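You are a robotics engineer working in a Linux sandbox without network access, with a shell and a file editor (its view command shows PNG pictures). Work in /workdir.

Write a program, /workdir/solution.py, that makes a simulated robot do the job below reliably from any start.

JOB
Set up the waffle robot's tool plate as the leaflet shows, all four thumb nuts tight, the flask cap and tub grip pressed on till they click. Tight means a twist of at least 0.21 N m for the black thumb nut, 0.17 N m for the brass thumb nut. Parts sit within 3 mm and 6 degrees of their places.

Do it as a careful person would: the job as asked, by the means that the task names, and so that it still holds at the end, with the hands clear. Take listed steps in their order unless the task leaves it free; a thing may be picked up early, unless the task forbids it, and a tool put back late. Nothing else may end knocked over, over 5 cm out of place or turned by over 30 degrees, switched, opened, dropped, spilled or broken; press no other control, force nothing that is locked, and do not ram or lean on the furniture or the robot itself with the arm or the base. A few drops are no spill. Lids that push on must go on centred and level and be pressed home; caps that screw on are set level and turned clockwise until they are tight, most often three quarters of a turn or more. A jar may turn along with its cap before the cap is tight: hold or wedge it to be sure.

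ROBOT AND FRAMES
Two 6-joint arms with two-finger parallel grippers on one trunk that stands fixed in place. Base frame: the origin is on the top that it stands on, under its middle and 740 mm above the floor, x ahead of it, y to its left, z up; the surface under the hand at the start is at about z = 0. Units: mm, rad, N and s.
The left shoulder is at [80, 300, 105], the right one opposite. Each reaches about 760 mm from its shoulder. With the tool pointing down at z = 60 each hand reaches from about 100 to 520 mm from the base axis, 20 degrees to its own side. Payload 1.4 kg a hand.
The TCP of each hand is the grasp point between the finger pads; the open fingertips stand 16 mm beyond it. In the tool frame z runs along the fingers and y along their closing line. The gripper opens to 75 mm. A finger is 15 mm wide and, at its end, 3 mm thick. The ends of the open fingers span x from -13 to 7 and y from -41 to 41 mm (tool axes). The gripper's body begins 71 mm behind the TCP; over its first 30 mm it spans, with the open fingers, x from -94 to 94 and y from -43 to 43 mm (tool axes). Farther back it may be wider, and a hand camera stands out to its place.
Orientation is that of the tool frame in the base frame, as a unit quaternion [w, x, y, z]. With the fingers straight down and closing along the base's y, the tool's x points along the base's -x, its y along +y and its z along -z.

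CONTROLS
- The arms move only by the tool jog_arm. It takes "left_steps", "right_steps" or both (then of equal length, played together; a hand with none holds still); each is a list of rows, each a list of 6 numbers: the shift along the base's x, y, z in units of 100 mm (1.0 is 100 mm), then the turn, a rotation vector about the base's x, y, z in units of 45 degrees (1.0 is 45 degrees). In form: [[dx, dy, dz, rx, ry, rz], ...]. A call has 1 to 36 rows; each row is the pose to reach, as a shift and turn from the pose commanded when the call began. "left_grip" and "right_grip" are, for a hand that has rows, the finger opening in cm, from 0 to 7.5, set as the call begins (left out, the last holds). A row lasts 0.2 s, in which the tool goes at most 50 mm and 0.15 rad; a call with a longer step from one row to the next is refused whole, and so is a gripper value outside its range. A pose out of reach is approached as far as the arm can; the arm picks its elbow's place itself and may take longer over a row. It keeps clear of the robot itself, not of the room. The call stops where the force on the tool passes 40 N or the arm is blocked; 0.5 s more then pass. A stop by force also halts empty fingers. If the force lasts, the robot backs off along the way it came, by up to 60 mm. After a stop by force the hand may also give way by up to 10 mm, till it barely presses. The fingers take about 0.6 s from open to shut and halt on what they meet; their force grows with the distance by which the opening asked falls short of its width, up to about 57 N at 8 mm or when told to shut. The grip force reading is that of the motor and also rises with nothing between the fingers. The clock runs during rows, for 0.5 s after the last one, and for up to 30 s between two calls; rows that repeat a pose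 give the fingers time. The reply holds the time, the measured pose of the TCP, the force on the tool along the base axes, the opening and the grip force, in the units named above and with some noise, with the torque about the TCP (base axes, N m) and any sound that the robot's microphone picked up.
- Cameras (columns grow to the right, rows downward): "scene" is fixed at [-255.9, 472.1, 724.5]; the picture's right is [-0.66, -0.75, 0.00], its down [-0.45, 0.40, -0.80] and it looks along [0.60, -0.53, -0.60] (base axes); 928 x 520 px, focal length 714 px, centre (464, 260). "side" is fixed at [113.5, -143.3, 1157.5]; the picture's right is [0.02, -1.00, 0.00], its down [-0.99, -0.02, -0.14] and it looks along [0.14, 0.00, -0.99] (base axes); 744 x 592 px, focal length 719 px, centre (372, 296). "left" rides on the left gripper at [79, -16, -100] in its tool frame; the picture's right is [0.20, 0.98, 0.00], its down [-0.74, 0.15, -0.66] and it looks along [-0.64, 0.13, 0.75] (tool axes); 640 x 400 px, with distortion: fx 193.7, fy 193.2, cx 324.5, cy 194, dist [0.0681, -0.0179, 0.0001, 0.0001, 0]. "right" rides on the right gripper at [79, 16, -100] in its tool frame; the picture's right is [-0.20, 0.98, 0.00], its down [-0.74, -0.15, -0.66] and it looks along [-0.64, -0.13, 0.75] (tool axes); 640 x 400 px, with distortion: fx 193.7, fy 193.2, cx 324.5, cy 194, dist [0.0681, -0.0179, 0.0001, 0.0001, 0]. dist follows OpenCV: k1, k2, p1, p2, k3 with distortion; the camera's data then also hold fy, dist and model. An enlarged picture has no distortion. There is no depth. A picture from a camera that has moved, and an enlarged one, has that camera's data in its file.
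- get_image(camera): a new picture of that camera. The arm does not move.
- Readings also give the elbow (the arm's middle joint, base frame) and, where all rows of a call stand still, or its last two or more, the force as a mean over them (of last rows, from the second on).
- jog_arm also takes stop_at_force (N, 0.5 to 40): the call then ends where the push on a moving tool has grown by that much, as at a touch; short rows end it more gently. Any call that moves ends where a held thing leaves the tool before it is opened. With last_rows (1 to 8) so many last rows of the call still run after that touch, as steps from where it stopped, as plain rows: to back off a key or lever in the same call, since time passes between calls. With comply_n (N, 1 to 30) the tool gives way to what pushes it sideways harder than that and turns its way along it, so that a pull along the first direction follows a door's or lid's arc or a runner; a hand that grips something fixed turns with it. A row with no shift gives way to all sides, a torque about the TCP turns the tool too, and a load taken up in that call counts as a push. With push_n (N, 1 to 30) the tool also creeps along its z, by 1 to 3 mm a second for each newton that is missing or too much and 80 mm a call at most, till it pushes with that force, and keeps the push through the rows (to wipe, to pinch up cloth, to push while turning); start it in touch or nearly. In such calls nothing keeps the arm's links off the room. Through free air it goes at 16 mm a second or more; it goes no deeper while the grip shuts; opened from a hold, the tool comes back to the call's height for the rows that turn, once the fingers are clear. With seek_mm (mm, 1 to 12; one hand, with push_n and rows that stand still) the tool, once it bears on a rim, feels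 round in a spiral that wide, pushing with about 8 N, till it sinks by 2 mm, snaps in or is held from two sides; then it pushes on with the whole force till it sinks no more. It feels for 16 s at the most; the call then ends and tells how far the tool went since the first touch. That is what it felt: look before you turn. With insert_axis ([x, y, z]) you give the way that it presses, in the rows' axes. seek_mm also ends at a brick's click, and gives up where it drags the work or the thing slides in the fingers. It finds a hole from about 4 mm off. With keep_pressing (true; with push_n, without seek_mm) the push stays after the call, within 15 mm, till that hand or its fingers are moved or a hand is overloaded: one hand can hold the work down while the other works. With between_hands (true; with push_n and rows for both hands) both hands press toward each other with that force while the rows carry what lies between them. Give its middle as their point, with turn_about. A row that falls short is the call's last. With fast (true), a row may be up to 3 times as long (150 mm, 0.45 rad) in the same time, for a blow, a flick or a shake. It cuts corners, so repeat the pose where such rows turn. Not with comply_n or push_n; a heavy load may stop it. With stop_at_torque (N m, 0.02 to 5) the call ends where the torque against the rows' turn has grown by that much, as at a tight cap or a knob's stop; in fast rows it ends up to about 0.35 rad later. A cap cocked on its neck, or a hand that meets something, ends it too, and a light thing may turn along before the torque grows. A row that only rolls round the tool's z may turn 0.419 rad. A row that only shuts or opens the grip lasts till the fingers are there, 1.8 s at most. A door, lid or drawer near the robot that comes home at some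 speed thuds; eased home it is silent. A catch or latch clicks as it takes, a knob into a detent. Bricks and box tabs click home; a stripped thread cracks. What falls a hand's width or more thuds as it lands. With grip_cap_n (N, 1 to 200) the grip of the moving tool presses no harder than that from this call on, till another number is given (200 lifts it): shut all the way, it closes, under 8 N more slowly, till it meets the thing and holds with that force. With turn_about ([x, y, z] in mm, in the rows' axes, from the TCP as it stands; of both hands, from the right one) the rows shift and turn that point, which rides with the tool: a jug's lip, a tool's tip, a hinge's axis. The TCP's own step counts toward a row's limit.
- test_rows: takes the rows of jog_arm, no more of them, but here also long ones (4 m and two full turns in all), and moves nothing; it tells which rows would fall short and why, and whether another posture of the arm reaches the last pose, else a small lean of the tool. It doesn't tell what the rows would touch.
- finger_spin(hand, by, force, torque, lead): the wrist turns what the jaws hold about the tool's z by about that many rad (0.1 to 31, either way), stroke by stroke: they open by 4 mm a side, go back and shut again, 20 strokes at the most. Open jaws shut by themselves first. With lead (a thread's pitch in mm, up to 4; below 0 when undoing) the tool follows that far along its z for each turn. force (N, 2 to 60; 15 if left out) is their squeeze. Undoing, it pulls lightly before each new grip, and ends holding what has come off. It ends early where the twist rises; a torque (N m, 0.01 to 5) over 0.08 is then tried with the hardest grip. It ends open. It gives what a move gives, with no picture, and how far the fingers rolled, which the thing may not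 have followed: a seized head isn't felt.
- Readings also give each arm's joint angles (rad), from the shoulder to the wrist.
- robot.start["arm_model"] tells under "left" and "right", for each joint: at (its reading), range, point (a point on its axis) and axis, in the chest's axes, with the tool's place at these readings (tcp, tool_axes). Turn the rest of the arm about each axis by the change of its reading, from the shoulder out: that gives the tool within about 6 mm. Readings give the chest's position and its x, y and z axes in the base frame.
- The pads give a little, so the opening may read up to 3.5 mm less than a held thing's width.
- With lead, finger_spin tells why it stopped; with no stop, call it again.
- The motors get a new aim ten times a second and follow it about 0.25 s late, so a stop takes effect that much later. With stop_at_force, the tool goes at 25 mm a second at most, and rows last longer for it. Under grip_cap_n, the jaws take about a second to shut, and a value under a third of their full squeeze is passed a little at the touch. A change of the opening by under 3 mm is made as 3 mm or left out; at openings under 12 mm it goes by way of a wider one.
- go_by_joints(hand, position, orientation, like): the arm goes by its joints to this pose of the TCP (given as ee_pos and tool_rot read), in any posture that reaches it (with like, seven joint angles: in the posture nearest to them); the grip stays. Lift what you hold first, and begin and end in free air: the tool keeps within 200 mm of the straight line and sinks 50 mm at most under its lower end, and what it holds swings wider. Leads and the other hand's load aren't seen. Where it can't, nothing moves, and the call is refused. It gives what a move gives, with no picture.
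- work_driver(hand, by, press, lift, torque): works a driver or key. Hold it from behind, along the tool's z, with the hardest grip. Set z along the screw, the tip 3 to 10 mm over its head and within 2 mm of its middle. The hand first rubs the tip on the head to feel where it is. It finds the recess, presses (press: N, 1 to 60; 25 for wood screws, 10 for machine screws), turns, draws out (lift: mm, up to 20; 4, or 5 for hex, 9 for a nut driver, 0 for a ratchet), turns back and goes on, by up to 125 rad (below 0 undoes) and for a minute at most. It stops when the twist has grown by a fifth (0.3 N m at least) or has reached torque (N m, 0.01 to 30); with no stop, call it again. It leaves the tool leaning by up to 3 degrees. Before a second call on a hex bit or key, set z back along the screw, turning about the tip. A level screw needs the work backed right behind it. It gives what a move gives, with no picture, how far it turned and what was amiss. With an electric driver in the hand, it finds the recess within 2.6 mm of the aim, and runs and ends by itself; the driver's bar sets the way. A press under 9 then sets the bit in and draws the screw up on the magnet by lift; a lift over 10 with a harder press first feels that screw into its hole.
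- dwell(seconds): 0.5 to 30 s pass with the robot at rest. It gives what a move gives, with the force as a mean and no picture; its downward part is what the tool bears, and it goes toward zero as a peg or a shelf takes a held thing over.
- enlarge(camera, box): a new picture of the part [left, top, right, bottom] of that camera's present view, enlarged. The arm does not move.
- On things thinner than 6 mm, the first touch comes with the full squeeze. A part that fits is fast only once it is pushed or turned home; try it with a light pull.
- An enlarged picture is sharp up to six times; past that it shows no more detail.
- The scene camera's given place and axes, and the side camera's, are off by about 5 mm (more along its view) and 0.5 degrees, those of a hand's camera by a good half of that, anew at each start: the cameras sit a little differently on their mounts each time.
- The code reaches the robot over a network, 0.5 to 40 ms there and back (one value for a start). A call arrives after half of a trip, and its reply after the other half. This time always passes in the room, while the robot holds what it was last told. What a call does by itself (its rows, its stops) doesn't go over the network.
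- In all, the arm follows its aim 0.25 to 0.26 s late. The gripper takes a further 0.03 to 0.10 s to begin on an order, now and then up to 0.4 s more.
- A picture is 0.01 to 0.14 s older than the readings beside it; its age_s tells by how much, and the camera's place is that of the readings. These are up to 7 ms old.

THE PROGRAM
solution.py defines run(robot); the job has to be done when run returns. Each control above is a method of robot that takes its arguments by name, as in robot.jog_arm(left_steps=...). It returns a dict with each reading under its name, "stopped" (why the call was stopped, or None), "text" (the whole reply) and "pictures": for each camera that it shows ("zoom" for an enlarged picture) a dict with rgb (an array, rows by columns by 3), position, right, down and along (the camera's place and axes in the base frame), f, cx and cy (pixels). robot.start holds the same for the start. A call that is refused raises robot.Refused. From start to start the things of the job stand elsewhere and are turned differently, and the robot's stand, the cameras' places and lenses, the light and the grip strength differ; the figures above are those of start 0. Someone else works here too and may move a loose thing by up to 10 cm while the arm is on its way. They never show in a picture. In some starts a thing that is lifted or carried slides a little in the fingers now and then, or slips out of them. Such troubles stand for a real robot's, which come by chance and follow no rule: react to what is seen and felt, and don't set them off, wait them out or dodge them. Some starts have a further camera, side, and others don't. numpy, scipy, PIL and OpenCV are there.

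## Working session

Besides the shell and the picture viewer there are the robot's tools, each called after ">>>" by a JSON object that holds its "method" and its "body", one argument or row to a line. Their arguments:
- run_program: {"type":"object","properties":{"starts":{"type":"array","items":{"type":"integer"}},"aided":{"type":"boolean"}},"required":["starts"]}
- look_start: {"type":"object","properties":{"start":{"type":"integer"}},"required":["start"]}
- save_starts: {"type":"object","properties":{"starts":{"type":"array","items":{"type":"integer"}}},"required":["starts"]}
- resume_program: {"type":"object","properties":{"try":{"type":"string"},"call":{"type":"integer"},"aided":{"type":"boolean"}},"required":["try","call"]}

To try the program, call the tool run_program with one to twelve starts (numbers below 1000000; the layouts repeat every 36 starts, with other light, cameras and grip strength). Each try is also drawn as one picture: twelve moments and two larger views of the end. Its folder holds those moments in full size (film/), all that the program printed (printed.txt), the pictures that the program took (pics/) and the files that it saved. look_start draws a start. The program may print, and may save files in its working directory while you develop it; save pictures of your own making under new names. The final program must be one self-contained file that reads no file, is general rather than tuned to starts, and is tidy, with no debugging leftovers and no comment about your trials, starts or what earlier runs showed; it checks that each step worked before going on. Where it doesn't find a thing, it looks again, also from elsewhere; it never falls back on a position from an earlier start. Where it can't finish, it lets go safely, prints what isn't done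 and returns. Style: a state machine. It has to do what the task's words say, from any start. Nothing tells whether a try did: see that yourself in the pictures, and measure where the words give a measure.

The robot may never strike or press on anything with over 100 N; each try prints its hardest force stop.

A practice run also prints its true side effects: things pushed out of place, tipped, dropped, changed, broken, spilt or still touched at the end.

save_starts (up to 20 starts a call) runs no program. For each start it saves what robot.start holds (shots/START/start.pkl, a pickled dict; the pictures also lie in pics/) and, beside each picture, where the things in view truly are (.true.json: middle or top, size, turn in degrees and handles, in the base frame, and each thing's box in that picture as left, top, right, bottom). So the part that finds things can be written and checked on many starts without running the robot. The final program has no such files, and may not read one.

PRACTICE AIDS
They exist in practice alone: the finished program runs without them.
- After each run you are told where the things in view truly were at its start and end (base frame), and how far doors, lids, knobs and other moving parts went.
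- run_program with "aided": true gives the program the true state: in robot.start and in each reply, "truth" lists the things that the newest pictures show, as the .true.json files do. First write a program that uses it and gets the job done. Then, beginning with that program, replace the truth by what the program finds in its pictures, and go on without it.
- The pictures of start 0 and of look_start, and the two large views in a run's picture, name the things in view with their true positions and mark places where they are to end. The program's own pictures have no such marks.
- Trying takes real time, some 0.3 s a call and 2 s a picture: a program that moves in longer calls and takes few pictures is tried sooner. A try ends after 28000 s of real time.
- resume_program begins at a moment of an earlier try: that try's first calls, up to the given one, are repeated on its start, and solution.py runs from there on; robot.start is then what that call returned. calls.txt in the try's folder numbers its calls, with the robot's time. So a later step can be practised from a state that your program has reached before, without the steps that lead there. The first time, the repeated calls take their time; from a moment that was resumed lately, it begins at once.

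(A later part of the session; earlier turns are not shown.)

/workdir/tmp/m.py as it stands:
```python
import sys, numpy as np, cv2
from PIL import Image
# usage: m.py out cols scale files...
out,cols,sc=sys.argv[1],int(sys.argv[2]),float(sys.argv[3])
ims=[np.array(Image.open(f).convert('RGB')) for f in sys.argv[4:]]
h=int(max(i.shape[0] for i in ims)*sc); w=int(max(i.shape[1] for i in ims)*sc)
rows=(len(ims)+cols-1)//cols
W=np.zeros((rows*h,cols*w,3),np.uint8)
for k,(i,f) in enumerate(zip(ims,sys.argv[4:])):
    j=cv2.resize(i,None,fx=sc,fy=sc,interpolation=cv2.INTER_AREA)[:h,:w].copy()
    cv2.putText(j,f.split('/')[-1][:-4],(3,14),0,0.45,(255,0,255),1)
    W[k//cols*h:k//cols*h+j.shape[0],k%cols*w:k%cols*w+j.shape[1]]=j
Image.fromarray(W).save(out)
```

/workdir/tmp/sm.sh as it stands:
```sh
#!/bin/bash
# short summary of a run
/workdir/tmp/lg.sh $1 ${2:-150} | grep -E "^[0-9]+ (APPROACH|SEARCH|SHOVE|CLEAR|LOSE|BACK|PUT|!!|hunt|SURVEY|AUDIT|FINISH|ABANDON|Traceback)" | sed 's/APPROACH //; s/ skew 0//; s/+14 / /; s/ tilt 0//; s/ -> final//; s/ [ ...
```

```bash
cd /workdir; cat tmp/lg.sh; cat dev/hooks.py; tmp/sm.sh 058_start91 110 | head -120
```

```text
#!/bin/bash
cat /workdir/runs/$1*/log.txt | cut -c1-${2:-250} | sed 's/jog_ar //' | paste -sd' ' | sed 's/\[[0-9]*|[0-9]*s\] *at/ at/g; s/\[\([0-9]*\)|[0-9]*s\] */\n\1 /g'
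"""Development wrapper: logs calls, states and annotated views; supports resuming."""
import sys,os,time,pickle,json,traceback,copy,re
os.environ.setdefault('OMP_NUM_THREADS','1')
sys.path[:0]=['/workdir/src','/workdir/dev']
import j_job
from j_job import *
from data import draw
from PIL import Image
CFG=json.load(open('/workdir/dev/cfg.json'))
T0=time.time();LOG=None;N=[0];V=[0]
def log(*a):
    LOG.write('[%d|%ds] '%(N[0],time.time()-T0)+' '.join(str(x) for x in a)+'\n');LOG.flush()
def f(v,d=1): return '['+' '.join('%.*f'%(d,x) for x in v)+']'
def tw(t): return f(t[:3])+f(t[3:]/DEG)
STD=re.compile(r'^(t|(left|right)_[a-z_ ]+|chest [a-z]+|(left|right) joints allow.*):')
class Proxy:
    def __init__(s,r): s.r=r;s.start=r.start;s.Refused=r.Refused
    def __getattr__(s,n):
        if n.startswith('__'): raise AttributeError(n)
        def call(**k):
            N[0]+=1
            try: r=getattr(s.r,n)(**k)
            except s.Refused as e: log('!! REFUSED',n,str(e)[:300]);raise
            if n not in('enlarge','get_image'):
                h=k.get('hand') or ('left' if 'left_steps' in k else 'right')
                extra=' | '.join(l for l in r['text'].split('\n') if l and not STD.match(l))
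                o={a:(round(b,2) if isinstance(b,float) else b) for a,b in k.items() if not a.endswith('steps') and a!='hand'}
                rows=k.get(h+'_steps')
                if h+'_ee_pos' in r: log('   ',n[:6],h[0],len(rows) if rows else '',f(np.array(rows[-1][:3])*100) if rows else '',o or '','->',f(r[h+'_ee_pos']),'F',f(r[h+'_force'],0),'M',f(r[h+'_moment'],2),'gap',r[h+'_finger_gap'],r[h+'_gripper_force'],(r['stopped'] or '')[:90],extra[:60] if r['stopped'] else extra,'t%d'%r['t'])
                elif 'every row' not in r['text']: log('   ',n,r['text'][:400])
                if r.get('truth'): TRUTH[:]=r['truth']
            return r
        return call
TRUTH=[]
_obs=World.observe
class PW(pickle.Pickler):
    def persistent_id(s,o):
        if isinstance(o,Kind): return ('kind',o.name)
def observe(w,v):
    if V[0]<CFG.get('worlds',0):
        c,v.cache=v.cache,{}
        with open('w%03d.pkl'%(V[0]+1),'wb') as o: PW(o).dump((w,v))
        v.cache=c
    S=_obs(w,v);V[0]+=1
    log('  view',V[0],v.camera,' '.join('%s %.2f'%(b.kind.name,s) for b,s in S.items()))
    if CFG.get('pics',1):
        im=draw(w,v,1);Image.fromarray(im).save('v%03d.jpg'%V[0],quality=85)
    if CFG.get('keep'): pickle.dump((v.camera,v.rgb,v.given,v.focal,v.centre,v.pose,v.screens and [m for _,m in v.screens],[(b.kind.name,w.pose(b),b.hand) for b in w.found()]),open('v%03d.pkl'%V[0],'wb'))
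    J=JOB[0]
    if J.body is not None and J.move is not None and J.body.hand and J.steps: log('      held err',tw(twist_between(J.target(),w.pose(J.body))),'slide',tw(twist_between(inv(J.move.grasp),J.body.local)))
    return S
World.observe=observe
_abs=World._absorb
def absorb(w,v,b,fit,gate):
    r=_abs(w,v,b,fit,gate)
    if not r and fit.support>0.6: log('      gated',b.kind.name,'%.2f %d'%(fit.support,gate))
    return r
World._absorb=absorb
_play=Rig.play
RNG=[None];DROP=[0,0]
def play(rig,hand,rows,*a,**k):
    if DROP[0] and rig.load(hand) and len(rows)>5:
        DROP[0]=0;DROP[1]+=1;n=len(rows);b=rig.load(hand)
        i=RNG[0].integers(3,min(14,n-2)) if RNG[0].random()<0.5 else RNG[0].integers(3,n-2)
        if CFG.get('drop_at'): i=int(CFG['drop_at']*(n-3))
        _play(rig,hand,rows[:i],True)
        log('!! DROP',b.kind.name,'row %d of %d at'%(i,n),f(rig.world.pose(b)[:3,3],0))
        w=b.width;b.width=0
        _play(rig,hand,rows[i:i+2],True,w+7);_play(rig,hand,[],True,0);b.width=w
        raise Slipped
    try: return _play(rig,hand,rows,*a,**k)
    finally:
        if len(rows): log('      at',f((read_pose(rig.reply,hand)-tool_pose(hand,rows[-1]))[:3,3]))
Rig.play=play
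_add=Hunt.add
def add(h,v,places):
    t=time.time();r=_add(h,v,places);log('      hunt',h.kind.name,len(h.poses),'poses ->',None if r is None else f(r.pose[:3,3])+f(rotvec(r.pose)/DEG,0)+' %.2f %d %s'%(r.support,r.evidence,r.certain),'%ds'%(time.time()-t));return r
Hunt.add=add
LEFT=[17];JOB=[None];DROPPED=[]
class P(pickle.Pickler):
    def persistent_id(s,o):
        if isinstance(o,Kind): return ('kind',o.name)
        if isinstance(o,Proxy): return ('robot',)
        if isinstance(o,View): return ('none',)
        if isinstance(o,Grasps): return ('grasps',o.kind.name)
class U(pickle.Unpickler):
    def persistent_load(s,p):
        if p[0]=='robot': return s.robot
        if p[0]=='none': return None
        k=KINDS.get(p[1],OPEN_FINGERS)
        return k if p[0]=='kind' else Grasps(k)
def save(J,name):
    with open('s%04d_%s.pkl'%(N[0],name),'wb') as o: P(o).dump((J,V[0]))
def wrap(name):
    fn=getattr(Job,name)
    def state(J,*a):
        if not a:
            with open('s%04d_%s.pkl'%(N[0],name),'wb') as o: P(o).dump((J,V[0])) if name in CFG.get('save',['choose','press','lose_load','search','put_back','back_off']) else None
            if not os.path.getsize(o.name): os.remove(o.name)
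        m=J.move;info=''
        if name=='approach':
            T=J.grasp_pose();info='%s %s w%d+%d tilt %d skew %d at %s -> %s'%(J.body.kind.name,m.hand,m.width,m.opening-m.width,np.degrees(np.arcsin(-T[2,0])),m.skew/DEG,f(J.body.local[:3,3],0),'final' if m.final else f(m.target[:3,3],0))
        if name=='audit': info=' '.join('%s %s %.1f'%(b.kind.name,f((b.local-J.goal(st))[:3,3]),b.kind.mismatch(b.local,J.goal(st))[1]/DEG) for st,b in J.done.items())
        if name=='finish': info=' '.join('%s %s %.1f'%(b.kind.name,f((b.local-J.goal(st))[:3,3]),b.kind.mismatch(b.local,J.goal(st))[1]/DEG) for st,b in J.done.items() if b.local is not None)
        if name=='choose' and J.steps:
            info='%s try %d missing %s'%(J.step.label,J.tries,[b.kind.name for b in J.world.missing()])
            if J.step.label==CFG.get('stop') or CFG.get('steps') and len(J.steps)<=LEFT[0]-CFG['steps']: log('STOP');return None
        if name in('release','press','insert') and J.body.hand: info=tw(twist_between(J.target(),J.world.pose(J.body)))
        if name in('check','run_down','tighten','reach_nut'): info=f((J.body.local-J.goal())[:3,3])+' %.1f'%(J.body.kind.mismatch(J.body.local,J.goal())[1]/DEG)
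        log(name.upper(),info)
        DROP[0]=0
        if name=='carry' and CFG.get('drop'):
            p=CFG['drop'] if not isinstance(CFG['drop'],dict) else CFG['drop'].get(J.body.kind.name,CFG['drop'].get('*',0))
            if J.body not in DROPPED and DROP[1]<CFG.get('most_drops',99):
                DROPPED.append(J.body);DROP[0]=RNG[0].random()<p
        try: r=fn(J,*a)
        except (Slipped,Blocked) as e: log('!!',type(e).__name__);raise
        return r
    def outer(J,*a):
        return state(J,*a)
    outer.__name__=name
    setattr(Job,name,outer)
src=open('/workdir/src/j_job.py').read()
STATES=re.findall(r'def (\w+)\(self\)',src[src.index('# -- the states'):])
for n in STATES:
    if n not in CFG.get('nolog',[]): wrap(n)
def run(robot):
    global LOG,T0
    LOG=open('log.txt','w');T0=time.time();N[0]=V[0]=0;R=Proxy(robot)
    RNG[0]=np.random.default_rng(int(time.time()*1e3)+os.getpid());DROP[:]=0,0;DROPPED[:]=[]
    try:
        if CFG.get('resume') and robot.start.get('t',0)>0:
            if isinstance(CFG['resume'],list):
                def far(p):
                    u=U(open('/workdir/runs/'+p,'rb'));u.robot=R;r=u.load()[0].rig.reply
                    return sum(norm(np.array(r[h+'_ee_pos'])-robot.start[h+'_ee_pos']) for h in SIDES)+abs(r['t']-robot.start['t'])/20
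                CFG['resume']=min(CFG['resume'],key=far);log('resume',CFG['resume'])
            u=U(open('/workdir/runs/'+CFG['resume'],'rb'));u.robot=R;J,V[0]=u.load();JOB[0]=J
            m=re.search(r's(\d+)_(\w+)\.pkl',CFG['resume']);N[0]=int(m[1]);first=getattr(J,CFG.get('state') or m[2])
            for o,d in ((J,dict(done={},audited=False,view=None,reseats=0)),(J.world,dict(shunned=[])),(J.rig,dict(clicked=False,goal=np.eye(4)))):
                for a,b in d.items(): o.__dict__.setdefault(a,b)
            J.done={next(x for x in STEPS if x.label==s.label):b for s,b in J.done.items()}
            LEFT[0]=len(J.steps)
            if CFG.get('script'): exec(open(CFG['script']).read(),dict(globals(),J=J,R=R));return
            J.survey=first;J.run()
        else:
            J=JOB[0]=Job(R)
            if CFG.get('skip'): STEPS[:]=[s for s in STEPS if not any(k in s.label for k in CFG['skip'])]
            if CFG.get('script'): J.survey();exec(open(CFG['script']).read(),dict(globals(),J=J,R=R))
            else: J.run()
    except Exception: log(traceback.format_exc());print(traceback.format_exc()[-900:])
    import resource;print('real',round(time.time()-T0),'cpu',round(time.process_time()),'MB',resource.getrusage(0).ru_maxrss//1024)
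0 SURVEY  
102 cradle right w30 at [162 45 -0] -> [233 -2 0] 
117 !! Slipped 
117 LOSE_LOAD  
119 SEARCH  
127 hunt cradle -> [230.0 -1.6 -0.0][0 0 -78] 0.99 288 False 8s 
135 hunt cradle -> [230.0 -1.6 -0.1][0 0 -78] 0.96 533 True 14s 
138 cradle left w30 at [230 -2 -0] 
169 holder left w58 at [489 489 -0] 
194 dock left w30 at [232 480 -0] 
220 nut left w28 at [429 399 0] 
289 nut left w28 at [501 320 -0] 
356 nut left w28 at [520 155 -0] 
423 body left w60 at [372 635 -0] 
459 PUT_BACK  
467 body left w60 at [366 638 0] 
494 skewer left w12 at [192 669 -0] 
521 skewer left w12 tilt 20 at [341 720 0] 
548 clamp left w36 at [44 492 0] 
640 SEARCH  
648 hunt brass -> [133.0 316.9 0.0][-0 0 -0] 0.93 42 False 3s 
655 hunt brass -> [133.0 316.9 -0.0][-0 0 12] 0.94 80 True 3s 
655 CLEAR_WAY  
655 SHOVE  
665 SEARCH  
670 hunt brass -> None 1s 
678 hunt brass -> [134.0 406.4 2.7][-1 -0 -0] 0.92 43 False 3s 
685 hunt brass -> [134.0 411.4 -0.1][-1 -0 0] 0.95 87 True 3s 
688 brass left w24 tilt -9 at [134 412 -0] 
766 tub right w50 at [318 -180 1] -> [162 25 0] 
779 !! Slipped 
779 LOSE_LOAD  
781 SEARCH  
788 hunt tub -> [171.1 15.6 0.7][1 0 -105] 0.86 256 False 8s 
796 hunt tub -> [171.1 15.6 0.6][1 0 -105] 0.87 541 True 15s 
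798 tub left w50 at [171 15 0] 
925 PUT_BACK  
935 SEARCH  
943 hunt tub -> [164.7 19.9 0.8][1 0 -105] 0.85 246 False 6s 
951 hunt tub -> [164.7 19.8 0.8][0 0 -105] 0.86 522 True 11s 
953 tub left w50 at [165 19 0] 
979 flask right w21 tilt 39 at [619 -69 -0] -> [159 106 0] 
1000 flask left w21 at [160 106 0] 
1031 grip left w32 tilt -10 at [494 86 11] -> [171 41 11] 
1052 grip left w32 tilt 49 at [171 42 11] -> [207 455 0] 
1074 grip left w32 at [209 455 -1] 
1105 cap left w29 at [489 242 0] 
1234 PUT_BACK  
1240 SEARCH  
1247 hunt cap -> [491.2 241.1 -1.2][-0 -1 -0] 0.98 43 False 2s 
1254 hunt cap -> [490.4 241.0 -0.3][2 -0 -169] 0.98 86 True 3s 
1256 cap left w29 at [490 241 -0] 
1382 PUT_BACK  
1389 SEARCH  
1396 hunt cap -> [491.6 244.2 -1.5][2 -0 -169] 0.98 43 False 2s 
1403 hunt cap -> [490.9 244.1 -0.5][2 -0 -169] 0.98 86 True 3s 
1405 cap left w29 at [490 244 -0] 
1531 PUT_BACK  
1538 SEARCH  
1545 hunt cap -> [493.1 244.5 -1.3][-0 -1 0] 0.98 43 False 2s 
1552 hunt cap -> [492.4 244.4 -0.5][-0 -1 11] 0.99 86 True 3s 
1554 cap left w29 at [492 245 -0] 
1631 brush left w30 tilt -9 at [427 137 0] 
1663 pull left w51 tilt 9 at [438 36 0] 
1687 AUDIT cradle [-0.4 -0.0 -0.1] 0.1 holder [-0.4 0.1 -0.1] 0.2 dock [-0.2 -0.0 -0.4] 0.1 nut [-0.1  
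1707 FINISH cradle [-0.4 -0.0 -0.1] 0.1 holder [-0.4 0.1 -0.1] 0.2 dock [-0.2 -0.0 -0.4] 0.1 nut [-0.1 
```

```bash
cd /workdir; tmp/lg.sh 058_start153 230 | awk '$1>=375 && $1<=470' | cut -c1-260 | head -90
```

```text
376 test_rows right hand would fall short: row 32, 33, 34 (row 32: the arm would meet the robot's body; short by 11.0 mm and 0.0 rad; no clear posture reaches the last pose from here; it does with the tool turned by [- 
378 test_rows right hand would fall short: row 33, 34 (row 33: the arm would meet the robot's body; short by 11.0 mm and 0.0 rad; no clear posture reaches the last pose from here; it does with the tool turned by [0.052 
381 APPROACH skewer left w36+31 tilt -30 skew 20 at [102 192 0] -> [286 154 0] 
382 l 22 [-86.9 -348.3 -180.9]  -> [107.4 188.4 124.3] F [0 0 1] M [-0.03 0.01 0.00] gap 64.7 0.1   t583  at [-1.4 -0.6 -1.1] 
383 l 1 [0.0 0.0 0.0] {'left_grip': 6.75} -> [107.2 187.9 123.9] F [-1 3 -2] M [-0.01 -0.01 -0.04] gap 67.5 0.1   t584 
384 view 99 left skewer 0.91 
385 l 7 [0.5 0.1 -66.3]  -> [105.9 189.2 58.8] F [0 0 2] M [0.00 0.07 -0.02] gap 67.5 0.1   t586  at [-1.9 -0.1 -0.1] 
386 view 100 left skewer 0.97 
387 l 2 [2.0 0.3 -19.6]  -> [107.6 189.3 39.3] F [-3 4 0] M [-0.01 -0.01 0.01] gap 67.5 0.0   t587  at [-0.0 0.1 0.1] 
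388 view 101 left skewer 0.97 
388 GRASP  
389 l 1 [0.3 -0.1 -5.9]  -> [108.3 188.0 33.6] F [-1 -1 1] M [0.00 0.03 0.03] gap 67.5 0.0   t588  at [0.4 -1.2 0.2] 
390 l 1 [-0.0 0.1 0.7]  -> [108.4 188.2 32.7] F [-0 -1 1] M [0.03 0.05 0.06] gap 67.5 0.0   t589  at [0.5 -0.9 -0.7] 
391 l 1 [-0.9 1.2 1.2]  -> [108.0 188.6 33.5] F [1 -2 -1] M [-0.05 0.03 -0.03] gap 67.5 0.0   t589  at [0.1 -0.5 0.1] 
392 l 1 [-0.1 -0.5 -5.8]  -> [107.9 188.5 29.9] F [-0 1 2] M [0.01 -0.01 0.00] gap 67.5 0.0   t590  at [0.1 -0.6 0.5] 
393 l 1 [0.0 0.0 0.0] {'grip_cap_n': 200.0, 'left_grip': 0.0} -> [106.5 191.4 33.9] F [3 -3 8] M [0.02 -0.04 0.03] gap 0.0 39.2   t591 
394 l 1 [0.0 0.0 0.0] {'left_grip': 6.75} -> [106.7 191.4 34.7] F [0 0 -0] M [-0.01 0.03 0.00] gap 67.9 0.0   t593 
395 l 4 [-0.8 3.2 35.2]  -> [107.4 192.7 62.9] F [-2 0 -2] M [-0.04 0.00 0.04] gap 67.9 0.1   t595  at [0.5 1.0 0.2] 
395 SEARCH  
396 l 26 [85.5 345.7 241.2]  -> [193.8 537.9 305.2] F [1 1 2] M [0.00 0.04 -0.01] gap 67.9 0.1   t601  at [-3.7 -0.3 1.3] 
398 r 24 [114.5 569.0 104.2]  -> [310.6 32.9 406.6] F [-2 -1 -3] M [-0.02 -0.05 0.01] gap 33.1 0.1   t607 
399 r 23 [-268.8 133.4 -210.7]  -> [40.3 166.5 200.8] F [2 4 2] M [0.01 0.07 0.05] gap 33.1 0.1   t612  at [-2.1 0.7 -0.2] 
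404 view 102 right  
404 hunt skewer 19 poses -> [86.3 195.8 -0.1][0 -4 93] 0.98 57 False 7s 
406 r 19 [44.6 -37.9 297.2]  -> [85.2 128.8 496.2] F [2 4 6] M [-0.08 0.08 0.01] gap 33.1 0.0   t624 
407 r 19 [47.1 -17.2 -331.8]  -> [132.5 110.4 164.7] F [-2 -7 -4] M [0.03 -0.05 0.03] gap 33.1 0.0   t629  at [-0.2 -1.7 -1.9] 
410 view 103 right clamp 0.97 
410 hunt skewer 36 poses -> [85.8 196.1 0.5][4 -3 93] 0.88 100 True 10s 
410 CHOOSE left skewer try 1 missing [] 
411 test_rows right hand would fall short: row 32, 33, 34 (row 32: the arm would meet the robot's body; short by 16.0 mm and 0.0 rad; no clear posture reaches the last pose from here) 
413 test_rows right hand would fall short: row 32, 33, 34 (row 32: the arm would meet the robot's body; short by 13.0 mm and 0.0 rad; no clear posture reaches the last pose from here) 
415 r 20 [228.9 -175.7 171.2]  -> [361.8 -63.8 335.2] F [4 3 6] M [-0.02 0.02 -0.04] gap 33.1 0.1   t647 
416 r 19 [-164.0 -475.3 -29.2]  -> [196.2 -539.0 305.1] F [2 -1 4] M [0.03 0.01 0.05] gap 33.1 0.1   t651  at [-1.3 -0.8 1.2] 
417 test_rows left hand would fall short: row 32, 33, 34 (row 32: the arm would meet the robot's body; short by 7.0 mm and 0.0 rad; another posture of the arm reaches the last pose) 
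420 APPROACH skewer left w12+14 tilt 0 skew 0 at [379 300 -0] -> final 
421 l 15 [186.8 -238.4 -186.8]  -> [380.6 299.0 120.2] F [-0 0 1] M [0.00 0.06 -0.03] gap 67.9 0.1   t656  at [1.5 -1.5 -0.0] 
422 l 1 [0.0 0.0 0.0] {'left_grip': 2.6} -> [381.1 299.2 118.7] F [5 1 2] M [-0.03 0.03 -0.02] gap 25.7 0.0   t657 
423 view 104 left clamp 0.93 skewer 0.98 
424 l 5 [-3.0 0.6 -68.7]  -> [377.7 300.3 49.2] F [1 1 2] M [-0.04 0.05 0.05] gap 25.7 0.1   t659  at [-0.6 0.6 -3.1] 
425 view 105 left skewer 0.97 
426 l 2 [-0.1 -1.3 -17.1]  -> [377.8 298.7 33.2] F [2 -0 2] M [0.00 0.01 0.00] gap 25.7 0.1   t660  at [0.1 -1.1 0.9] 
427 view 106 left skewer 0.96 
427 GRASP  
428 l 1 [-0.4 -0.1 -6.5]  -> [377.2 298.9 27.0] F [1 -0 2] M [0.04 0.03 0.03] gap 25.7 0.1   t661  at [-0.3 0.5 0.7] 
429 l 1 [0.2 -0.1 -4.4]  -> [377.0 298.3 21.7] F [-3 -0 0] M [-0.03 0.01 -0.03] gap 25.7 0.0   t662  at [-0.4 -0.3 -0.6] 
430 l 1 [0.0 0.0 0.0] {'grip_cap_n': 200.0, 'left_grip': 0.0} -> [376.6 298.9 20.6] F [4 0 2] M [0.07 0.02 -0.01] gap 10.9 54.1   t663 
431 l 2 [-1.4 0.2 9.0]  -> [376.5 299.7 28.6] F [0 0 -2] M [0.05 -0.01 0.03] gap 10.9 54.2   t664  at [-0.1 0.8 -0.0] 
432 view 107 left skewer 0.90 
432 held err [74.7 307.9 -18.3][1.2 -0.6 54.3] slide [-1.7 -0.0 -1.8][0.2 -0.9 -0.2] 
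432 CARRY  
433 l 24 [-72.3 -302.8 34.5]  -> [304.1 -3.0 65.6] F [-2 2 1] M [0.04 0.03 0.01] gap 10.9 54.2   t669  at [0.3 -0.0 -0.2] 
434 view 108 left body 0.96 dock 0.98 cap 0.93 holder 1.00 clamp 0.90 plate 1.00 skewer 0.87 
434 held err [0.8 -0.1 15.8][-0.1 0.4 -0.3] slide [-1.8 -0.1 -1.5][0.4 -0.8 -0.1] 
434 ALIGN  
435 l 1 [-0.1 0.2 -5.6]  -> [304.1 -3.7 58.4] F [4 -4 0] M [-0.02 0.03 -0.04] gap 10.9 54.0   t671  at [1.0 -0.5 0.7] 
436 view 109 left body 0.95 dock 0.98 cap 0.86 holder 1.00 plate 1.00 skewer 0.88 
436 held err [1.3 -0.3 8.4][-0.2 -0.1 0.0] slide [-1.9 -0.1 -1.5][0.5 -0.9 -0.1] 
437 l 1 [-1.1 0.5 -0.0]  -> [302.8 -4.5 58.8] F [5 -6 1] M [-0.01 0.03 -0.05] gap 10.9 54.1   t672  at [-0.1 -1.1 0.8] 
438 view 110 left body 0.95 dock 0.97 cap 0.87 holder 1.00 plate 1.00 skewer 0.88 
438 held err [-0.0 -1.0 8.4][-0.0 -0.2 -0.2] slide [-1.9 -0.1 -1.4][0.5 -0.9 -0.1] 
439 l 1 [-0.2 0.3 0.1]  -> [302.2 -3.8 58.9] F [4 -4 0] M [-0.01 -0.03 -0.04] gap 10.9 54.2   t673  at [-0.7 -0.5 0.6] 
440 view 111 left body 0.96 dock 0.97 cap 0.92 holder 1.00 plate 1.00 skewer 0.87 
440 held err [-0.7 -0.4 8.4][0.0 -0.0 0.0] slide [-2.0 -0.1 -1.3][0.6 -0.9 -0.1] 
440 INSERT [-0.7 -0.4 8.4][0.0 -0.0 0.0] 
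441 l 13 [-0.2 0.9 -10.5]  -> [301.5 -2.3 51.1] F [-2 3 5] M [0.06 -0.03 0.04] gap 10.9 53.9   t676  at [-1.3 0.9 0.7] 
442 l 2 [0.7 0.1 -2.7]  -> [301.5 -2.1 50.6] F [2 -3 9] M [0.04 0.07 0.03] gap 10.9 54.1   t677  at [-1.3 1.1 2.2] 
442 RELEASE [-1.5 1.0 0.2][-0.1 0.5 0.2] 
443 l 1 [0.0 0.0 0.0] {'left_grip': 1.7} -> [301.1 -1.7 51.4] F [1 -0 -0] M [0.00 0.01 -0.01] gap 16.8 0.1   t679 
444 l 4 [-1.9 2.5 34.4]  -> [300.7 1.2 76.7] F [0 -0 -3] M [-0.06 -0.02 0.04] gap 16.8 0.0   t680  at [-0.6 2.6 -2.7] 
445 view 112 left body 0.94 dock 0.96 cap 0.94 plate 0.99 holder 1.00 skewer 0.98 
445 CHECK [-0.7 0.0 0.4] 1.7 
445 CHOOSE right skewer try 0 missing [] 
446 l 25 [-105.8 535.9 222.5]  -> [196.3 536.3 302.5] F [2 1 2] M [0.05 -0.02 0.04] gap 16.8 0.0   t687  at [-1.2 -1.9 -1.4] 
447 test_rows right hand would fall short: row 32, 33, 34 (row 32: the arm would meet the robot's body; short by 15.0 mm and 0.0 rad; no clear posture reaches the last pose from here) 
449 test_rows right hand would fall short: row 32, 33, 34 (row 32: the arm would meet the robot's body; short by 12.0 mm and 0.0 rad; no clear posture reaches the last pose from here) 
451 test_rows left hand would fall short: row 32, 33, 34 (row 32: the arm would meet the robot's body; short by 12.0 mm and 0.017 rad; another posture of the arm reaches the last pose) 
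452 CLEAR_WAY  
452 SHOVE  
452 SEARCH  
454 r 24 [113.1 572.8 102.8]  -> [310.6 31.2 410.5] F [3 2 5] M [-0.10 0.02 -0.01] gap 33.1 0.1   t698 
455 r 23 [-269.7 134.1 -209.1]  -> [38.7 167.2 202.3] F [0 -1 2] M [0.00 0.01 0.04] gap 33.1 0.0   t703  at [-3.7 1.4 1.3] 
460 view 113 right  
460 hunt skewer 17 poses -> [85.9 194.9 -0.3][0 -3 93] 0.97 56 False 4s 
462 r 19 [45.7 -37.8 296.4]  -> [86.0 129.1 495.5] F [1 3 7] M [-0.13 0.01 0.06] gap 33.1 0.0   t713 
463 r 19 [47.8 -18.2 -332.0]  -> [133.4 111.1 165.6] F [-2 -9 -5] M [0.04 -0.02 0.02] gap 33.1 0.1   t717  at [0.7 -1.0 -1.0] 
466 view 114 right clamp 0.98 
466 hunt skewer 33 poses -> [85.2 195.2 0.6][4 -3 93] 0.88 100 True 6s 
466 CHOOSE right skewer try 3 missing [] 
466 CLEAR_WAY  
466 SHOVE  
```

```bash
cd /workdir; cat src/h_planner.py
```

```text
from g_hunt import *

# ----------------------------------------------------------------------------------- planner


@dataclass
class Move:
    """One pick and the placing that follows it."""
    hand: str
    grasp: np.ndarray  # the tool's pose in the part's frame
    centre: np.ndarray
    width: float
    twin: np.ndarray  # the symmetry by which the part is taken
    skew: float  # by how much the fingers meet it askew
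    opening: float  # with which they come down on it
    target: np.ndarray  # where the part is set down; for a final move, the symmetry at its goal
    final: bool


def skewed(tools, centres, skew):
    """Tool poses turned about upright axes through the centres (columns)."""
    turned = turn(Z, skew) @ tools
    turned[..., 3:] += centres - turn(Z, skew) @ centres
    return turned


def approach_opening(width, room=14):
    return np.minimum(width + room, OPEN)


def release_opening(width):
    return width + 5


class Grasps:
    """All the ways to hold one kind of part."""

    def __init__(self, kind):
        self.kind, rows = kind, []
        for pinch, side, angle, less in itertools.product(kind.pinches, (1, -1), range(0, 360, 10),
                                                          (0, 2, 4)):
            closing = pinch.axis * side
            along = rot(closing * angle * DEG) @ (Y if closing[2] else -Z)
            origin = pinch.centre + along * (pinch.depth - less - FINGER_PROFILE[0, 0])
            if side > 0 or kind.folds == 1 or closing[2]:
                rows.append((frame(np.c_[np.cross(closing, along), closing, along], origin),
                             (*pinch.centre, 1), pinch.width, pinch.cost + 0.3 * less))
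        self.tools, self.centres, self.widths, self.costs = map(np.array, zip(*rows))
        self._clear = {}

    def clear_of_part(self, pose):
        """Which grasps come from above and past the part itself, as it lies at a pose."""
        key = self.kind.stance_index(pose)
        if key not in self._clear:
            level = shift(z=100) @ self.kind.stances[key]
            tools, terrain = level @ self.tools, Terrain([(self.kind.shape, level)], room=False)
            clear = (tools[:, 2, 2] < -np.cos(62 * DEG)) & (abs(tools[:, 2, 1]) < 0.5)
            for openings in (approach_opening(self.widths), self.widths + 10):
                clear[clear] = terrain.admits(tools[clear], openings[clear])
            self._clear[key] = clear
        return self._clear[key]

    def rate(self, world, terrain, poses, rise, openings, spare=1.5 * DEG, skew=0.0):
        """What it costs each hand to use each grasp at each pose: [pose, hand, grasp]."""
        costs = np.full((len(poses), 2, len(self.tools)), np.inf)
        at, grasp = np.nonzero([self.clear_of_part(pose) for pose in poses])
        tools = skewed(poses[at] @ self.tools[grasp], poses[at] @ self.centres[grasp, :, None], skew)
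        tilt = np.arccos(np.clip(-tools[:, 2, 2], -1, 1))
        own = self.costs[grasp] + 2.5 * tilt ** 2 + 0.3 * tilt
        spares = np.array([np.minimum(*(world.solve(hand, shift(z=height) @ tools)[1]
                                        for height in (0, rise))) for hand in SIDES])
        palms = tools[:, :2] @ (-44, 0, -70, 1)
        inner = np.array([norm(palms - shoulder(hand)[:2]) for hand in SIDES])
        usable = (spares > spare) & (tilt < 65 * DEG)
        for hand, pose in world.shunned:
            alike = (tools[:, :3, :3] * pose[:3, :3]).sum((1, 2)) > 1 + 2 * np.cos(15 * DEG)
            usable[list(SIDES).index(hand)] &= ~alike | (norm(tools[:, :3, 3] - pose[:3, 3]) > 12)
        tried = usable.any(0)
        tried[tried] = terrain.admits(tools[tried], openings[grasp[tried]])
        for i in range(2):
            good = usable[i] & tried
            strain = 2 * np.exp(-spares[i, good] / (4 * DEG)) + 4 * ramp(inner[i, good], 190, 130)
            costs[at[good], i, grasp[good]] = own[good] + strain
        return costs


def stopovers(world, kind, rests, terrain, count=120):
    """Free places on the table or the plate where a part can be set down and taken anew."""
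    random = np.random.default_rng(0)
    points = outline_points(kind.shape)
    for rest in rests:
        wanted = count if kind.folds or abs(rest[2, 2]) < 0.9 else count // 8
        draws = random.uniform((130, -480, -np.pi), (480, 480, np.pi), (12 * wanted, 3))
        draws[::2, 1] /= 3
        draws = draws[abs(draws[:, 1] - world.named('plate')[0].local[1, 3]) < 520]
        middle = apply(rest, kind.shape.middle)
        poses = np.array([shift(x, y) @ turn(Z, yaw) @ shift(*-middle[:2]) @ rest for x, y, yaw in draws])
        floor = terrain.under(terrain.bare, poses, points)[1].min(1)
        ceiling = terrain.under(terrain.broad, poses, points)[1].max(1)
        poses[:, 2, 3] += floor
        yield from poses[(ceiling - floor < 1) & ((floor < 1) | (abs(floor - PLATE_TOP) < 1))][:wanted]


def toppling(kind, pose):
    """A pose a little nearer to upside down, from which a part falls onto its side by itself."""
    leant = about(apply(pose, kind.shape.middle), np.r_[0, 0, 0, 12 * DEG * np.cross(Z, pose[:3, 2])]) @ pose
    return shift(z=lowest(kind.shape, pose) - lowest(kind.shape, leant)) @ leant


REGRASP_COST = 5.0


@dataclass
class Picks:
    """The ways to take a body where it lies."""
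    costs: np.ndarray  # [twin, hand, grasp]
    skew: float
    openings: np.ndarray


def rate_picks(world, body, grasps, terrain):
    """The ways to take a body squarely, or else with little room, or else askew."""
    twins = body.local @ body.kind.symmetries
    for room in (14, 6):
        openings = approach_opening(grasps.widths, room)
        costs = grasps.rate(world, terrain, twins, 10, openings)
        if np.isfinite(costs).any():
            return Picks(costs, 0.0, openings)
    around = terrain.including(body)
    for skew in np.array([10, -10, 20, -20, 30, -30, 40, -40]) * DEG:
        openings = approach_opening(grasps.widths, 14 + 50 * abs(skew))
        costs = grasps.rate(world, around, twins, 5, openings, 0.5 * DEG, skew)
        for closing in np.linspace(openings, grasps.widths, 5)[1:-1]:
            if np.isfinite(costs).any():
                costs = np.maximum(costs, grasps.rate(world, terrain, twins, 5, closing, 0.5 * DEG, skew))
        if np.isfinite(costs).any():
            break
    return Picks(costs, skew, openings)


def rate_stays(world, grasps, terrain, stops):
    """Each stopover in all its symmetries, and what it costs to leave a part or take it there."""
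    turned = (np.reshape(stops, (-1, 1, 4, 4)) @ grasps.kind.symmetries).reshape(-1, 4, 4)
    return turned, grasps.rate(world, terrain, turned, 15, approach_opening(grasps.widths), 4 * DEG)


def cheapest_move(grasps, picks, targets, placings, finals=0):
    """The best pick and placing with one grasp, or None. So many of the first targets are final."""
    totals = picks.costs + placings.min(0, initial=np.inf)
    if not np.isfinite(totals).any():
        return None
    twin, hand, grasp = np.unravel_index(totals.argmin(), totals.shape)
    target = placings[:, hand, grasp].argmin()
    return Move(list(SIDES)[hand], grasps.tools[grasp], grasps.centres[grasp], grasps.widths[grasp],
                grasps.kind.symmetries[twin], picks.skew, picks.openings[grasp], targets[target],
                target < finals)


def plan_move(world, body, grasps, step, goal, but=()):
    """The first move of the cheapest way to bring a body to its goal, or None."""
    kind, terrain = body.kind, terrain_of(world, but=[body, *but])
    twins, picks = kind.symmetries, rate_picks(world, body, grasps, terrain)
    ends = grasps.rate(world, terrain, goal @ twins, step.travel + 8, release_opening(grasps.widths),
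                       3 * DEG)
    tilt = np.arccos(np.clip(-grasps.tools[:, 2, 2], -1, 1))
    ends += 6 * tilt ** 2 + step.clicks * (24 * tilt ** 2 + 15 * (tilt > 25 * DEG))
    targets, placings = twins, ends
    ideal = picks.costs.min() + ends.min()
    if not np.isfinite(ideal):
        return None
    if picks.skew or (picks.costs.min(0) + ends.min(0)).min() > ideal + REGRASP_COST:
        way = kind.rest_index(body.local)
        rests = [rest for i, rest in enumerate(kind.rests) if i == way or rest[2, 2] > (0.9, -0.5)[way > 0]]
        stops = np.array(list(stopovers(world, kind, rests, terrain)))
        turned, takes = rate_stays(world, grasps, terrain, stops)
        stays = takes
        if body.local[2, 2] < -0.8:
            turned, stays = rate_stays(world, grasps, terrain, [toppling(kind, stop) for stop in stops])
        targets = np.r_[targets, turned]
        for _ in range(3):
            onward = (takes + placings.min(0)).reshape(len(stops), -1).min(1) + REGRASP_COST
            onward += 0.05 * stops[:, 2, 3]
            placings = np.r_[ends, stays + np.repeat(onward, len(twins))[:, None, None]]
        if picks.skew:
            placings[:len(twins)] = np.inf
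    return cheapest_move(grasps, picks, targets, placings, len(twins))


def plan_aside(world, body, grasps):
    """A move that sets a body down on the table, well away from where it lies and from the rest."""
    kind, terrain = body.kind, terrain_of(world, but=[body])
    stops = np.array(list(stopovers(world, kind, [kind.rests[kind.rest_index(body.local)]], terrain)))
    middles = stops @ (*kind.shape.middle, 1)
    others = np.array([apply(other.local, other.kind.shape.middle) for other in world.found()])
    crowding = ramp(norm((middles[:, None, :3] - others)[..., :2]).min(1), 130, 50)
    free = (world.floor(middles[:, :3]) == 0) & (norm(middles[:, :2] - body.local[:2, 3]) > 130)
    turned, stays = rate_stays(world, grasps, terrain, stops[free])
    stays += 6 * np.repeat(crowding[free], len(kind.symmetries))[:, None, None]
    return cheapest_move(grasps, rate_picks(world, body, grasps, terrain), turned, stays)


def in_the_way(world, body, grasps, step, goal):
    """The loose parts that keep a body from being taken or from being set in its place."""
    ends = np.vstack([apply(pose, outline_points(body.kind.shape)[::10]) for pose in (body.local, goal)])
    corners = {other: apply(other.local, np.vstack(other.kind.shape.solids))
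               for other in world.loose_parts() if other.local is not None and other is not body}
    gaps = {other: norm((points[:, None] - ends)[..., :2]).min() for other, points in corners.items()}
    near = sorted((other for other in gaps if gaps[other] < 120), key=gaps.get)[:4]
    for count in range(1, len(near) + 1):
        if plan_move(world, body, grasps, step, goal, near[:count]):
            return near[:count][::-1]
    return []


FORK = 10.0  # the opening with which a part is pushed
FORKS = grid(range(-30, 31, 10), range(-40, 41, 10), (0, 180)) * DEG  # the tool's lean, cant and roll


def forks_behind(body, terrain, bearing):
    """Tool poses from which the fingers, a little open, push a part along a bearing."""
    kind, tips, ahead = body.kind, fingers_at(FORK), rot(Z * bearing) @ X
    middle = apply(body.local, Z * np.mean(kind.core[2:]))
    tools = np.array([shift(*middle) @ turn(Z, bearing) @ turn(Y, lean) @ turn(X, cant) @ turn(Z, roll)
                      @ FINGERS_DOWN @ shift(z=-8) for lean, cant, roll in FORKS])
    tools[:, 2, 3] += lowest(kind.shape, body.local) + 3 - terrain.under(terrain.bare, tools, tips)[0].min(1)
    for _ in range(int(kind.shape.radius + 10)):
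        tools[terrain.gap(terrain.narrow, shift(*3 * ahead) @ tools, tips) < 1.2, :3, 3] -= 2 * ahead
    return tools


def plan_shoves(world, body, grasps):
    """Ways to push a part to where it can be gripped, the best first: hand, tool's poses and shift."""
    kind, openings, shoves = body.kind, np.full(len(FORKS), FORK), []
    everything, others = terrain_of(world), terrain_of(world, but=[body])

    def free_at(tools, terrain):
        spares = [world.solve(hand, np.array([tools, shift(z=15) @ tools]))[1].min(0) for hand in SIDES]
        return terrain.admits(tools, openings) & (np.array(spares) > 2 * DEG)

    for bearing in np.arange(0, 360, 15) * DEG:
        tools, ahead = forks_behind(body, everything, bearing), rot(Z * bearing) @ X
        behind = np.logical_and.accumulate([free_at(shift(*-back * ahead) @ tools, everything)
                                            for back in range(0, 181, 15)])[::3]
        for length in range(10, 101, 10):
            there = shift(*(length - 6) * ahead) @ body.local
            behind &= free_at(shift(*length * ahead) @ tools, others)
            if not behind.any() or abs(others.gap(others.bare, there, outline_points(kind.shape))) > 2:
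                break
            if length in (40, 70, 100):
                cost = length / 40 + grasps.rate(world, others, there @ kind.symmetries, 15,
                                                 approach_opening(grasps.widths)).min()
                for back, hand, fork in np.argwhere(behind & np.isfinite(cost)):
                    poses = [shift(*s * ahead) @ tools[fork] for s in np.linspace(-45 * back, length, 12)]
                    shoves.append((cost - back / 10 + 4 * norm(FORKS[fork, :2]) ** 2,
                                   list(SIDES)[hand], np.array(poses), length * ahead))
    return [shove[1:] for shove in sorted(shoves, key=lambda shove: shove[0])]


def plan_stroke(world, body, seat):
    """The hand, and the tool's poses on a nut, for the longest clockwise stroke on it."""
    pinch = body.kind.pinches[0]
    grasp = shift(z=pinch.centre[2] - pinch.depth + FINGER_PROFILE[0, 0] + 0.5) @ FINGERS_DOWN
    grasps = np.array([turn(Z, -angle * DEG) @ grasp for angle in range(0, 720, 5)])
    tools = shift(*seat) @ grasps
    free = terrain_of(world, but=[body]).admits(tools, np.full(len(tools), pinch.width + 12))
    strokes = []
    for hand in SIDES:
        good = free & (np.minimum(*(world.solve(hand, shift(z=z) @ tools)[1] for z in (0, 25))) > 5 * DEG)
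        for fits, run in itertools.groupby(range(len(tools)), good.__getitem__):
            strokes.append((hand, grasps[list(run) if fits else []]))
    return max(strokes, key=lambda stroke: len(stroke[1]))


def raised(world, hand, tools, heights):
    """Tool poses lifted by each of the heights and leant outward as far as the arm needs it.

    Gives the poses, their joint readings and whether they are in reach, as [pose, height].
    """
    outward = unit((tools[:, :3, 3] - shoulder(hand)) * (1, 1, 0))
    leans = np.cross(outward, Z)[:, None] * (np.arange(0, 70, 2) * DEG)[:, None]
    turns = Rotation.from_rotvec(leans.reshape(-1, 3)).as_matrix().reshape(len(tools), 1, -1, 3, 3)
    poses = np.tile(tools[:, None, None], (1, len(heights), turns.shape[2], 1, 1))
    poses[..., :3, :3] = turns @ poses[..., :3, :3]
    poses[..., 2, 3] += np.array(heights)[:, None]
    joints, spare = world.solve(hand, poses)
    good = spare >= np.clip(world.solve(hand, tools)[1], 0, 1.5 * DEG)[:, None, None] - 1e-6
    first = (*np.indices(good.shape[:2]), np.where(good.any(2), good.argmax(2), spare.argmax(2)))
    return poses[first], joints[first], good.any(2)


def plan_lookouts(world, point, used):
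    """Hands and their joint readings by how well they show a point, away from the eyes already used."""
    arms, wrists = ((-25, 12), (-10, 5), (5, -5), (20, -20), (35, -42)), ((0, 0), (20, -90), (-20, 90))
    postures = [(hand, posture(hand, (yaw, *arm, pitch, *wrist))) for hand, yaw, arm, pitch, wrist
                in itertools.product(SIDES, range(-80, 91, 10), arms, (-6, -25), wrists)]
    tools = np.array([tool_pose(hand, joints) for hand, joints in postures])
    cameras = tools @ np.array([camera_mount(hand) for hand, _ in postures])
    eyes = cameras[:, :3, 3]
    seen = np.einsum('nab,na->nb', cameras[:, :3, :3], point - eyes)
    costs = 250 * norm(unit(seen) - unit(np.array([0, -0.2, 1]))) + abs(norm(seen) - 260)
    costs += 250 * sum(ramp(norm(eyes - eye), 170, 40) for eye in used)
    heights = np.maximum(terrain_of(world).broad, 100)
    costs[Terrain.gap(heights, tools, np.r_[BODY_POINTS, fingers_at(OPEN)]) < 30] = np.inf
    return [postures[i] for i in np.argsort(costs) if np.isfinite(costs[i])]


def swung(body):
    """Points, in the tool's frame, that a held part may take up if it swings between the fingers."""
    points = apply(body.local, outline_points(body.kind.shape))
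    angles = np.linspace(-body.sway, body.sway, 2 * round(body.sway / (30 * DEG)) + 1)
    return np.vstack([apply(about(PADS, np.r_[0, 0, 0, angle * Y]), points) for angle in angles])


def plan_way(world, hand, goal, opening, floor=0.0):
    """Joint readings that take the hand and its load over everything to the goal readings."""
    start = world.joints[hand]
    line = np.linspace(start, goal, int(max(abs(goal - start) * (30, 30, 25, 20, 20, 11))) + 2)
    tools = np.array([world.tool(hand, joints) for joints in line])
    loads = [swung(body) for body in world.found() if body.hand == hand]
    points = np.vstack([BODY_POINTS, fingers_at(opening)[::3], *loads])
    poses, joints, in_reach = raised(world, hand, tools, np.arange(0, 330, 10))
    joints += (line - world.solve(hand, tools)[0])[:, None]
    terrain = terrain_of(world)
    floor = max(floor, PLATE_TOP, min(tallest(world.missing()), 140))
    blocked = terrain.gap(np.maximum(terrain.broad, floor), poses, points) < 14
    levels = np.arange(blocked.shape[1])
    needs = np.minimum((blocked * (levels + 1)).max(1), (in_reach * levels).max(1))
    index = np.arange(len(line))
    chosen = (needs - np.maximum(abs(index[:, None] - index) - 1, 0)).max(1)
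    chosen = np.minimum(chosen, (in_reach * levels).max(1))
    return np.r_[joints[0, :chosen[0]], joints[index, chosen], joints[-1, :chosen[-1]][::-1]]
```

View /workdir/runs/058_start153/film.png

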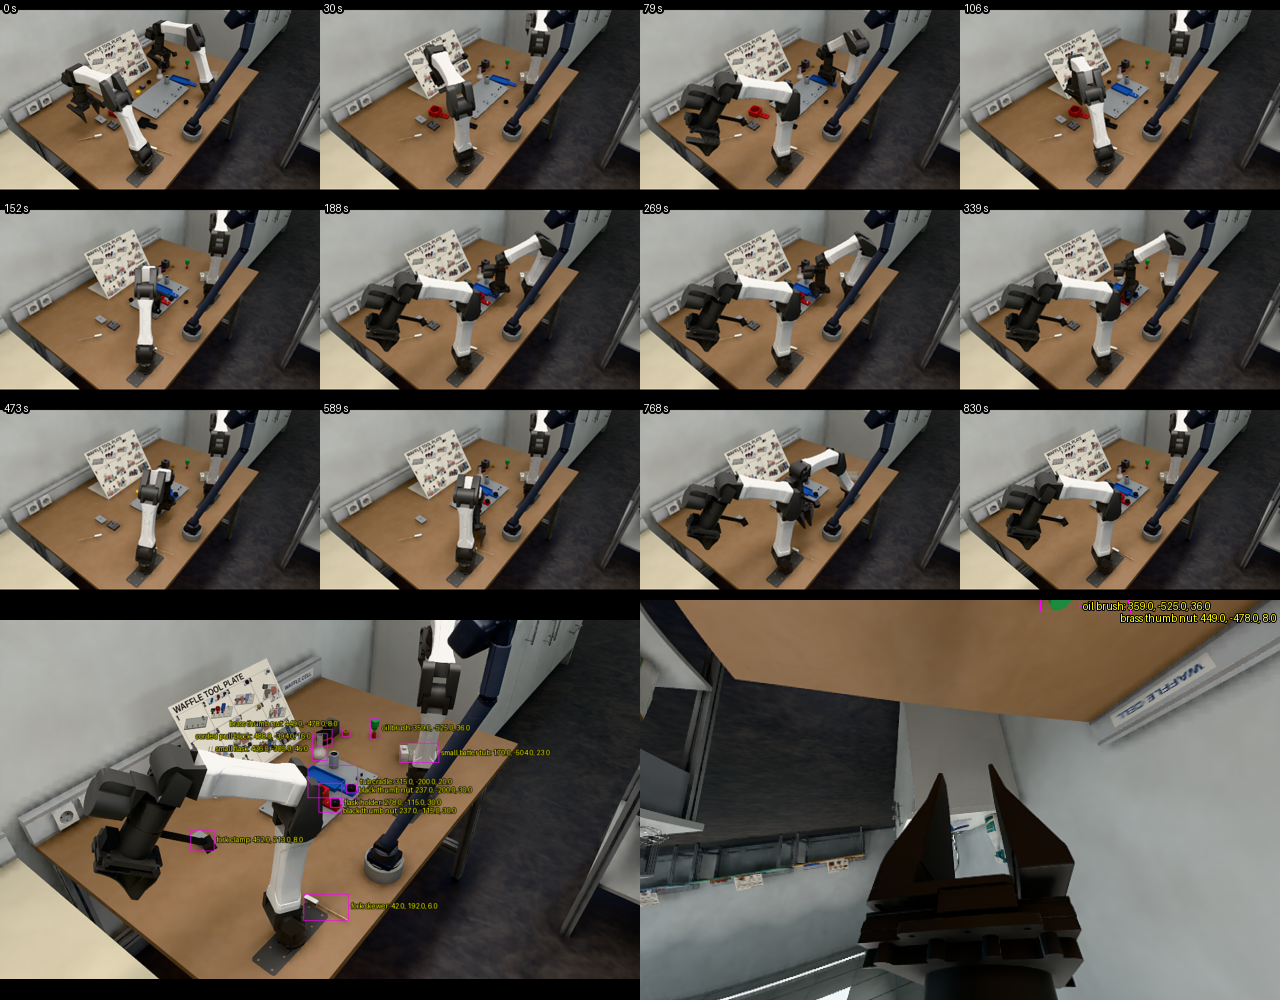

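```bash
cd /workdir; for s in 9 45 81 117; do for d in runs/*_start$s; do [ -f $d/log.txt ] && (echo $d; tmp/sm.sh $(basename $d) 130 | grep -i -E "skewer|SHOVE|CLEAR" | head -8); done; done 2>/dev/null | head -70; python3 tmp/m.py tmp/a.png 2 0.8 runs/058_start153/v100.jpg runs/058_start153/v101.jpg runs/058_start153/v102.jpg runs/058_start153/v103.jpg
```

```text
runs/026_start9
runs/045_start45
476 skewer left w36 tilt -30 skew 20 at [100 196 0] -> [286 154 0] 
489 !! DROP skewer row 27 of 30 at [284 153 33] 
501 hunt skewer -> [281.8 124.3 -7.8][9 -2 -88] 0.70 34 False 8s 
508 hunt skewer -> [278.3 119.9 -0.4][3 2 -85] 0.95 123 True 8s 
511 skewer left w12 at [278 119 0] 
536 skewer left w12 at [376 306 -0] 
615 skewer right w12 tilt -13 at [302 -0 26] 
638 skewer right w36 skew 10 at [300 -1 12] -> [98 -146 0] 
runs/054_start81
416 skewer left w36+31 tilt -30 skew 20 at [101 190 0] -> [286 154 0] 
438 skewer left w36+31 tilt -29 skew 20 at [101 190 0] -> [286 154 0] 
459 skewer left w12 at [287 153 0] 
482 skewer left w12 at [379 297 0] 
runs/057_start117
```

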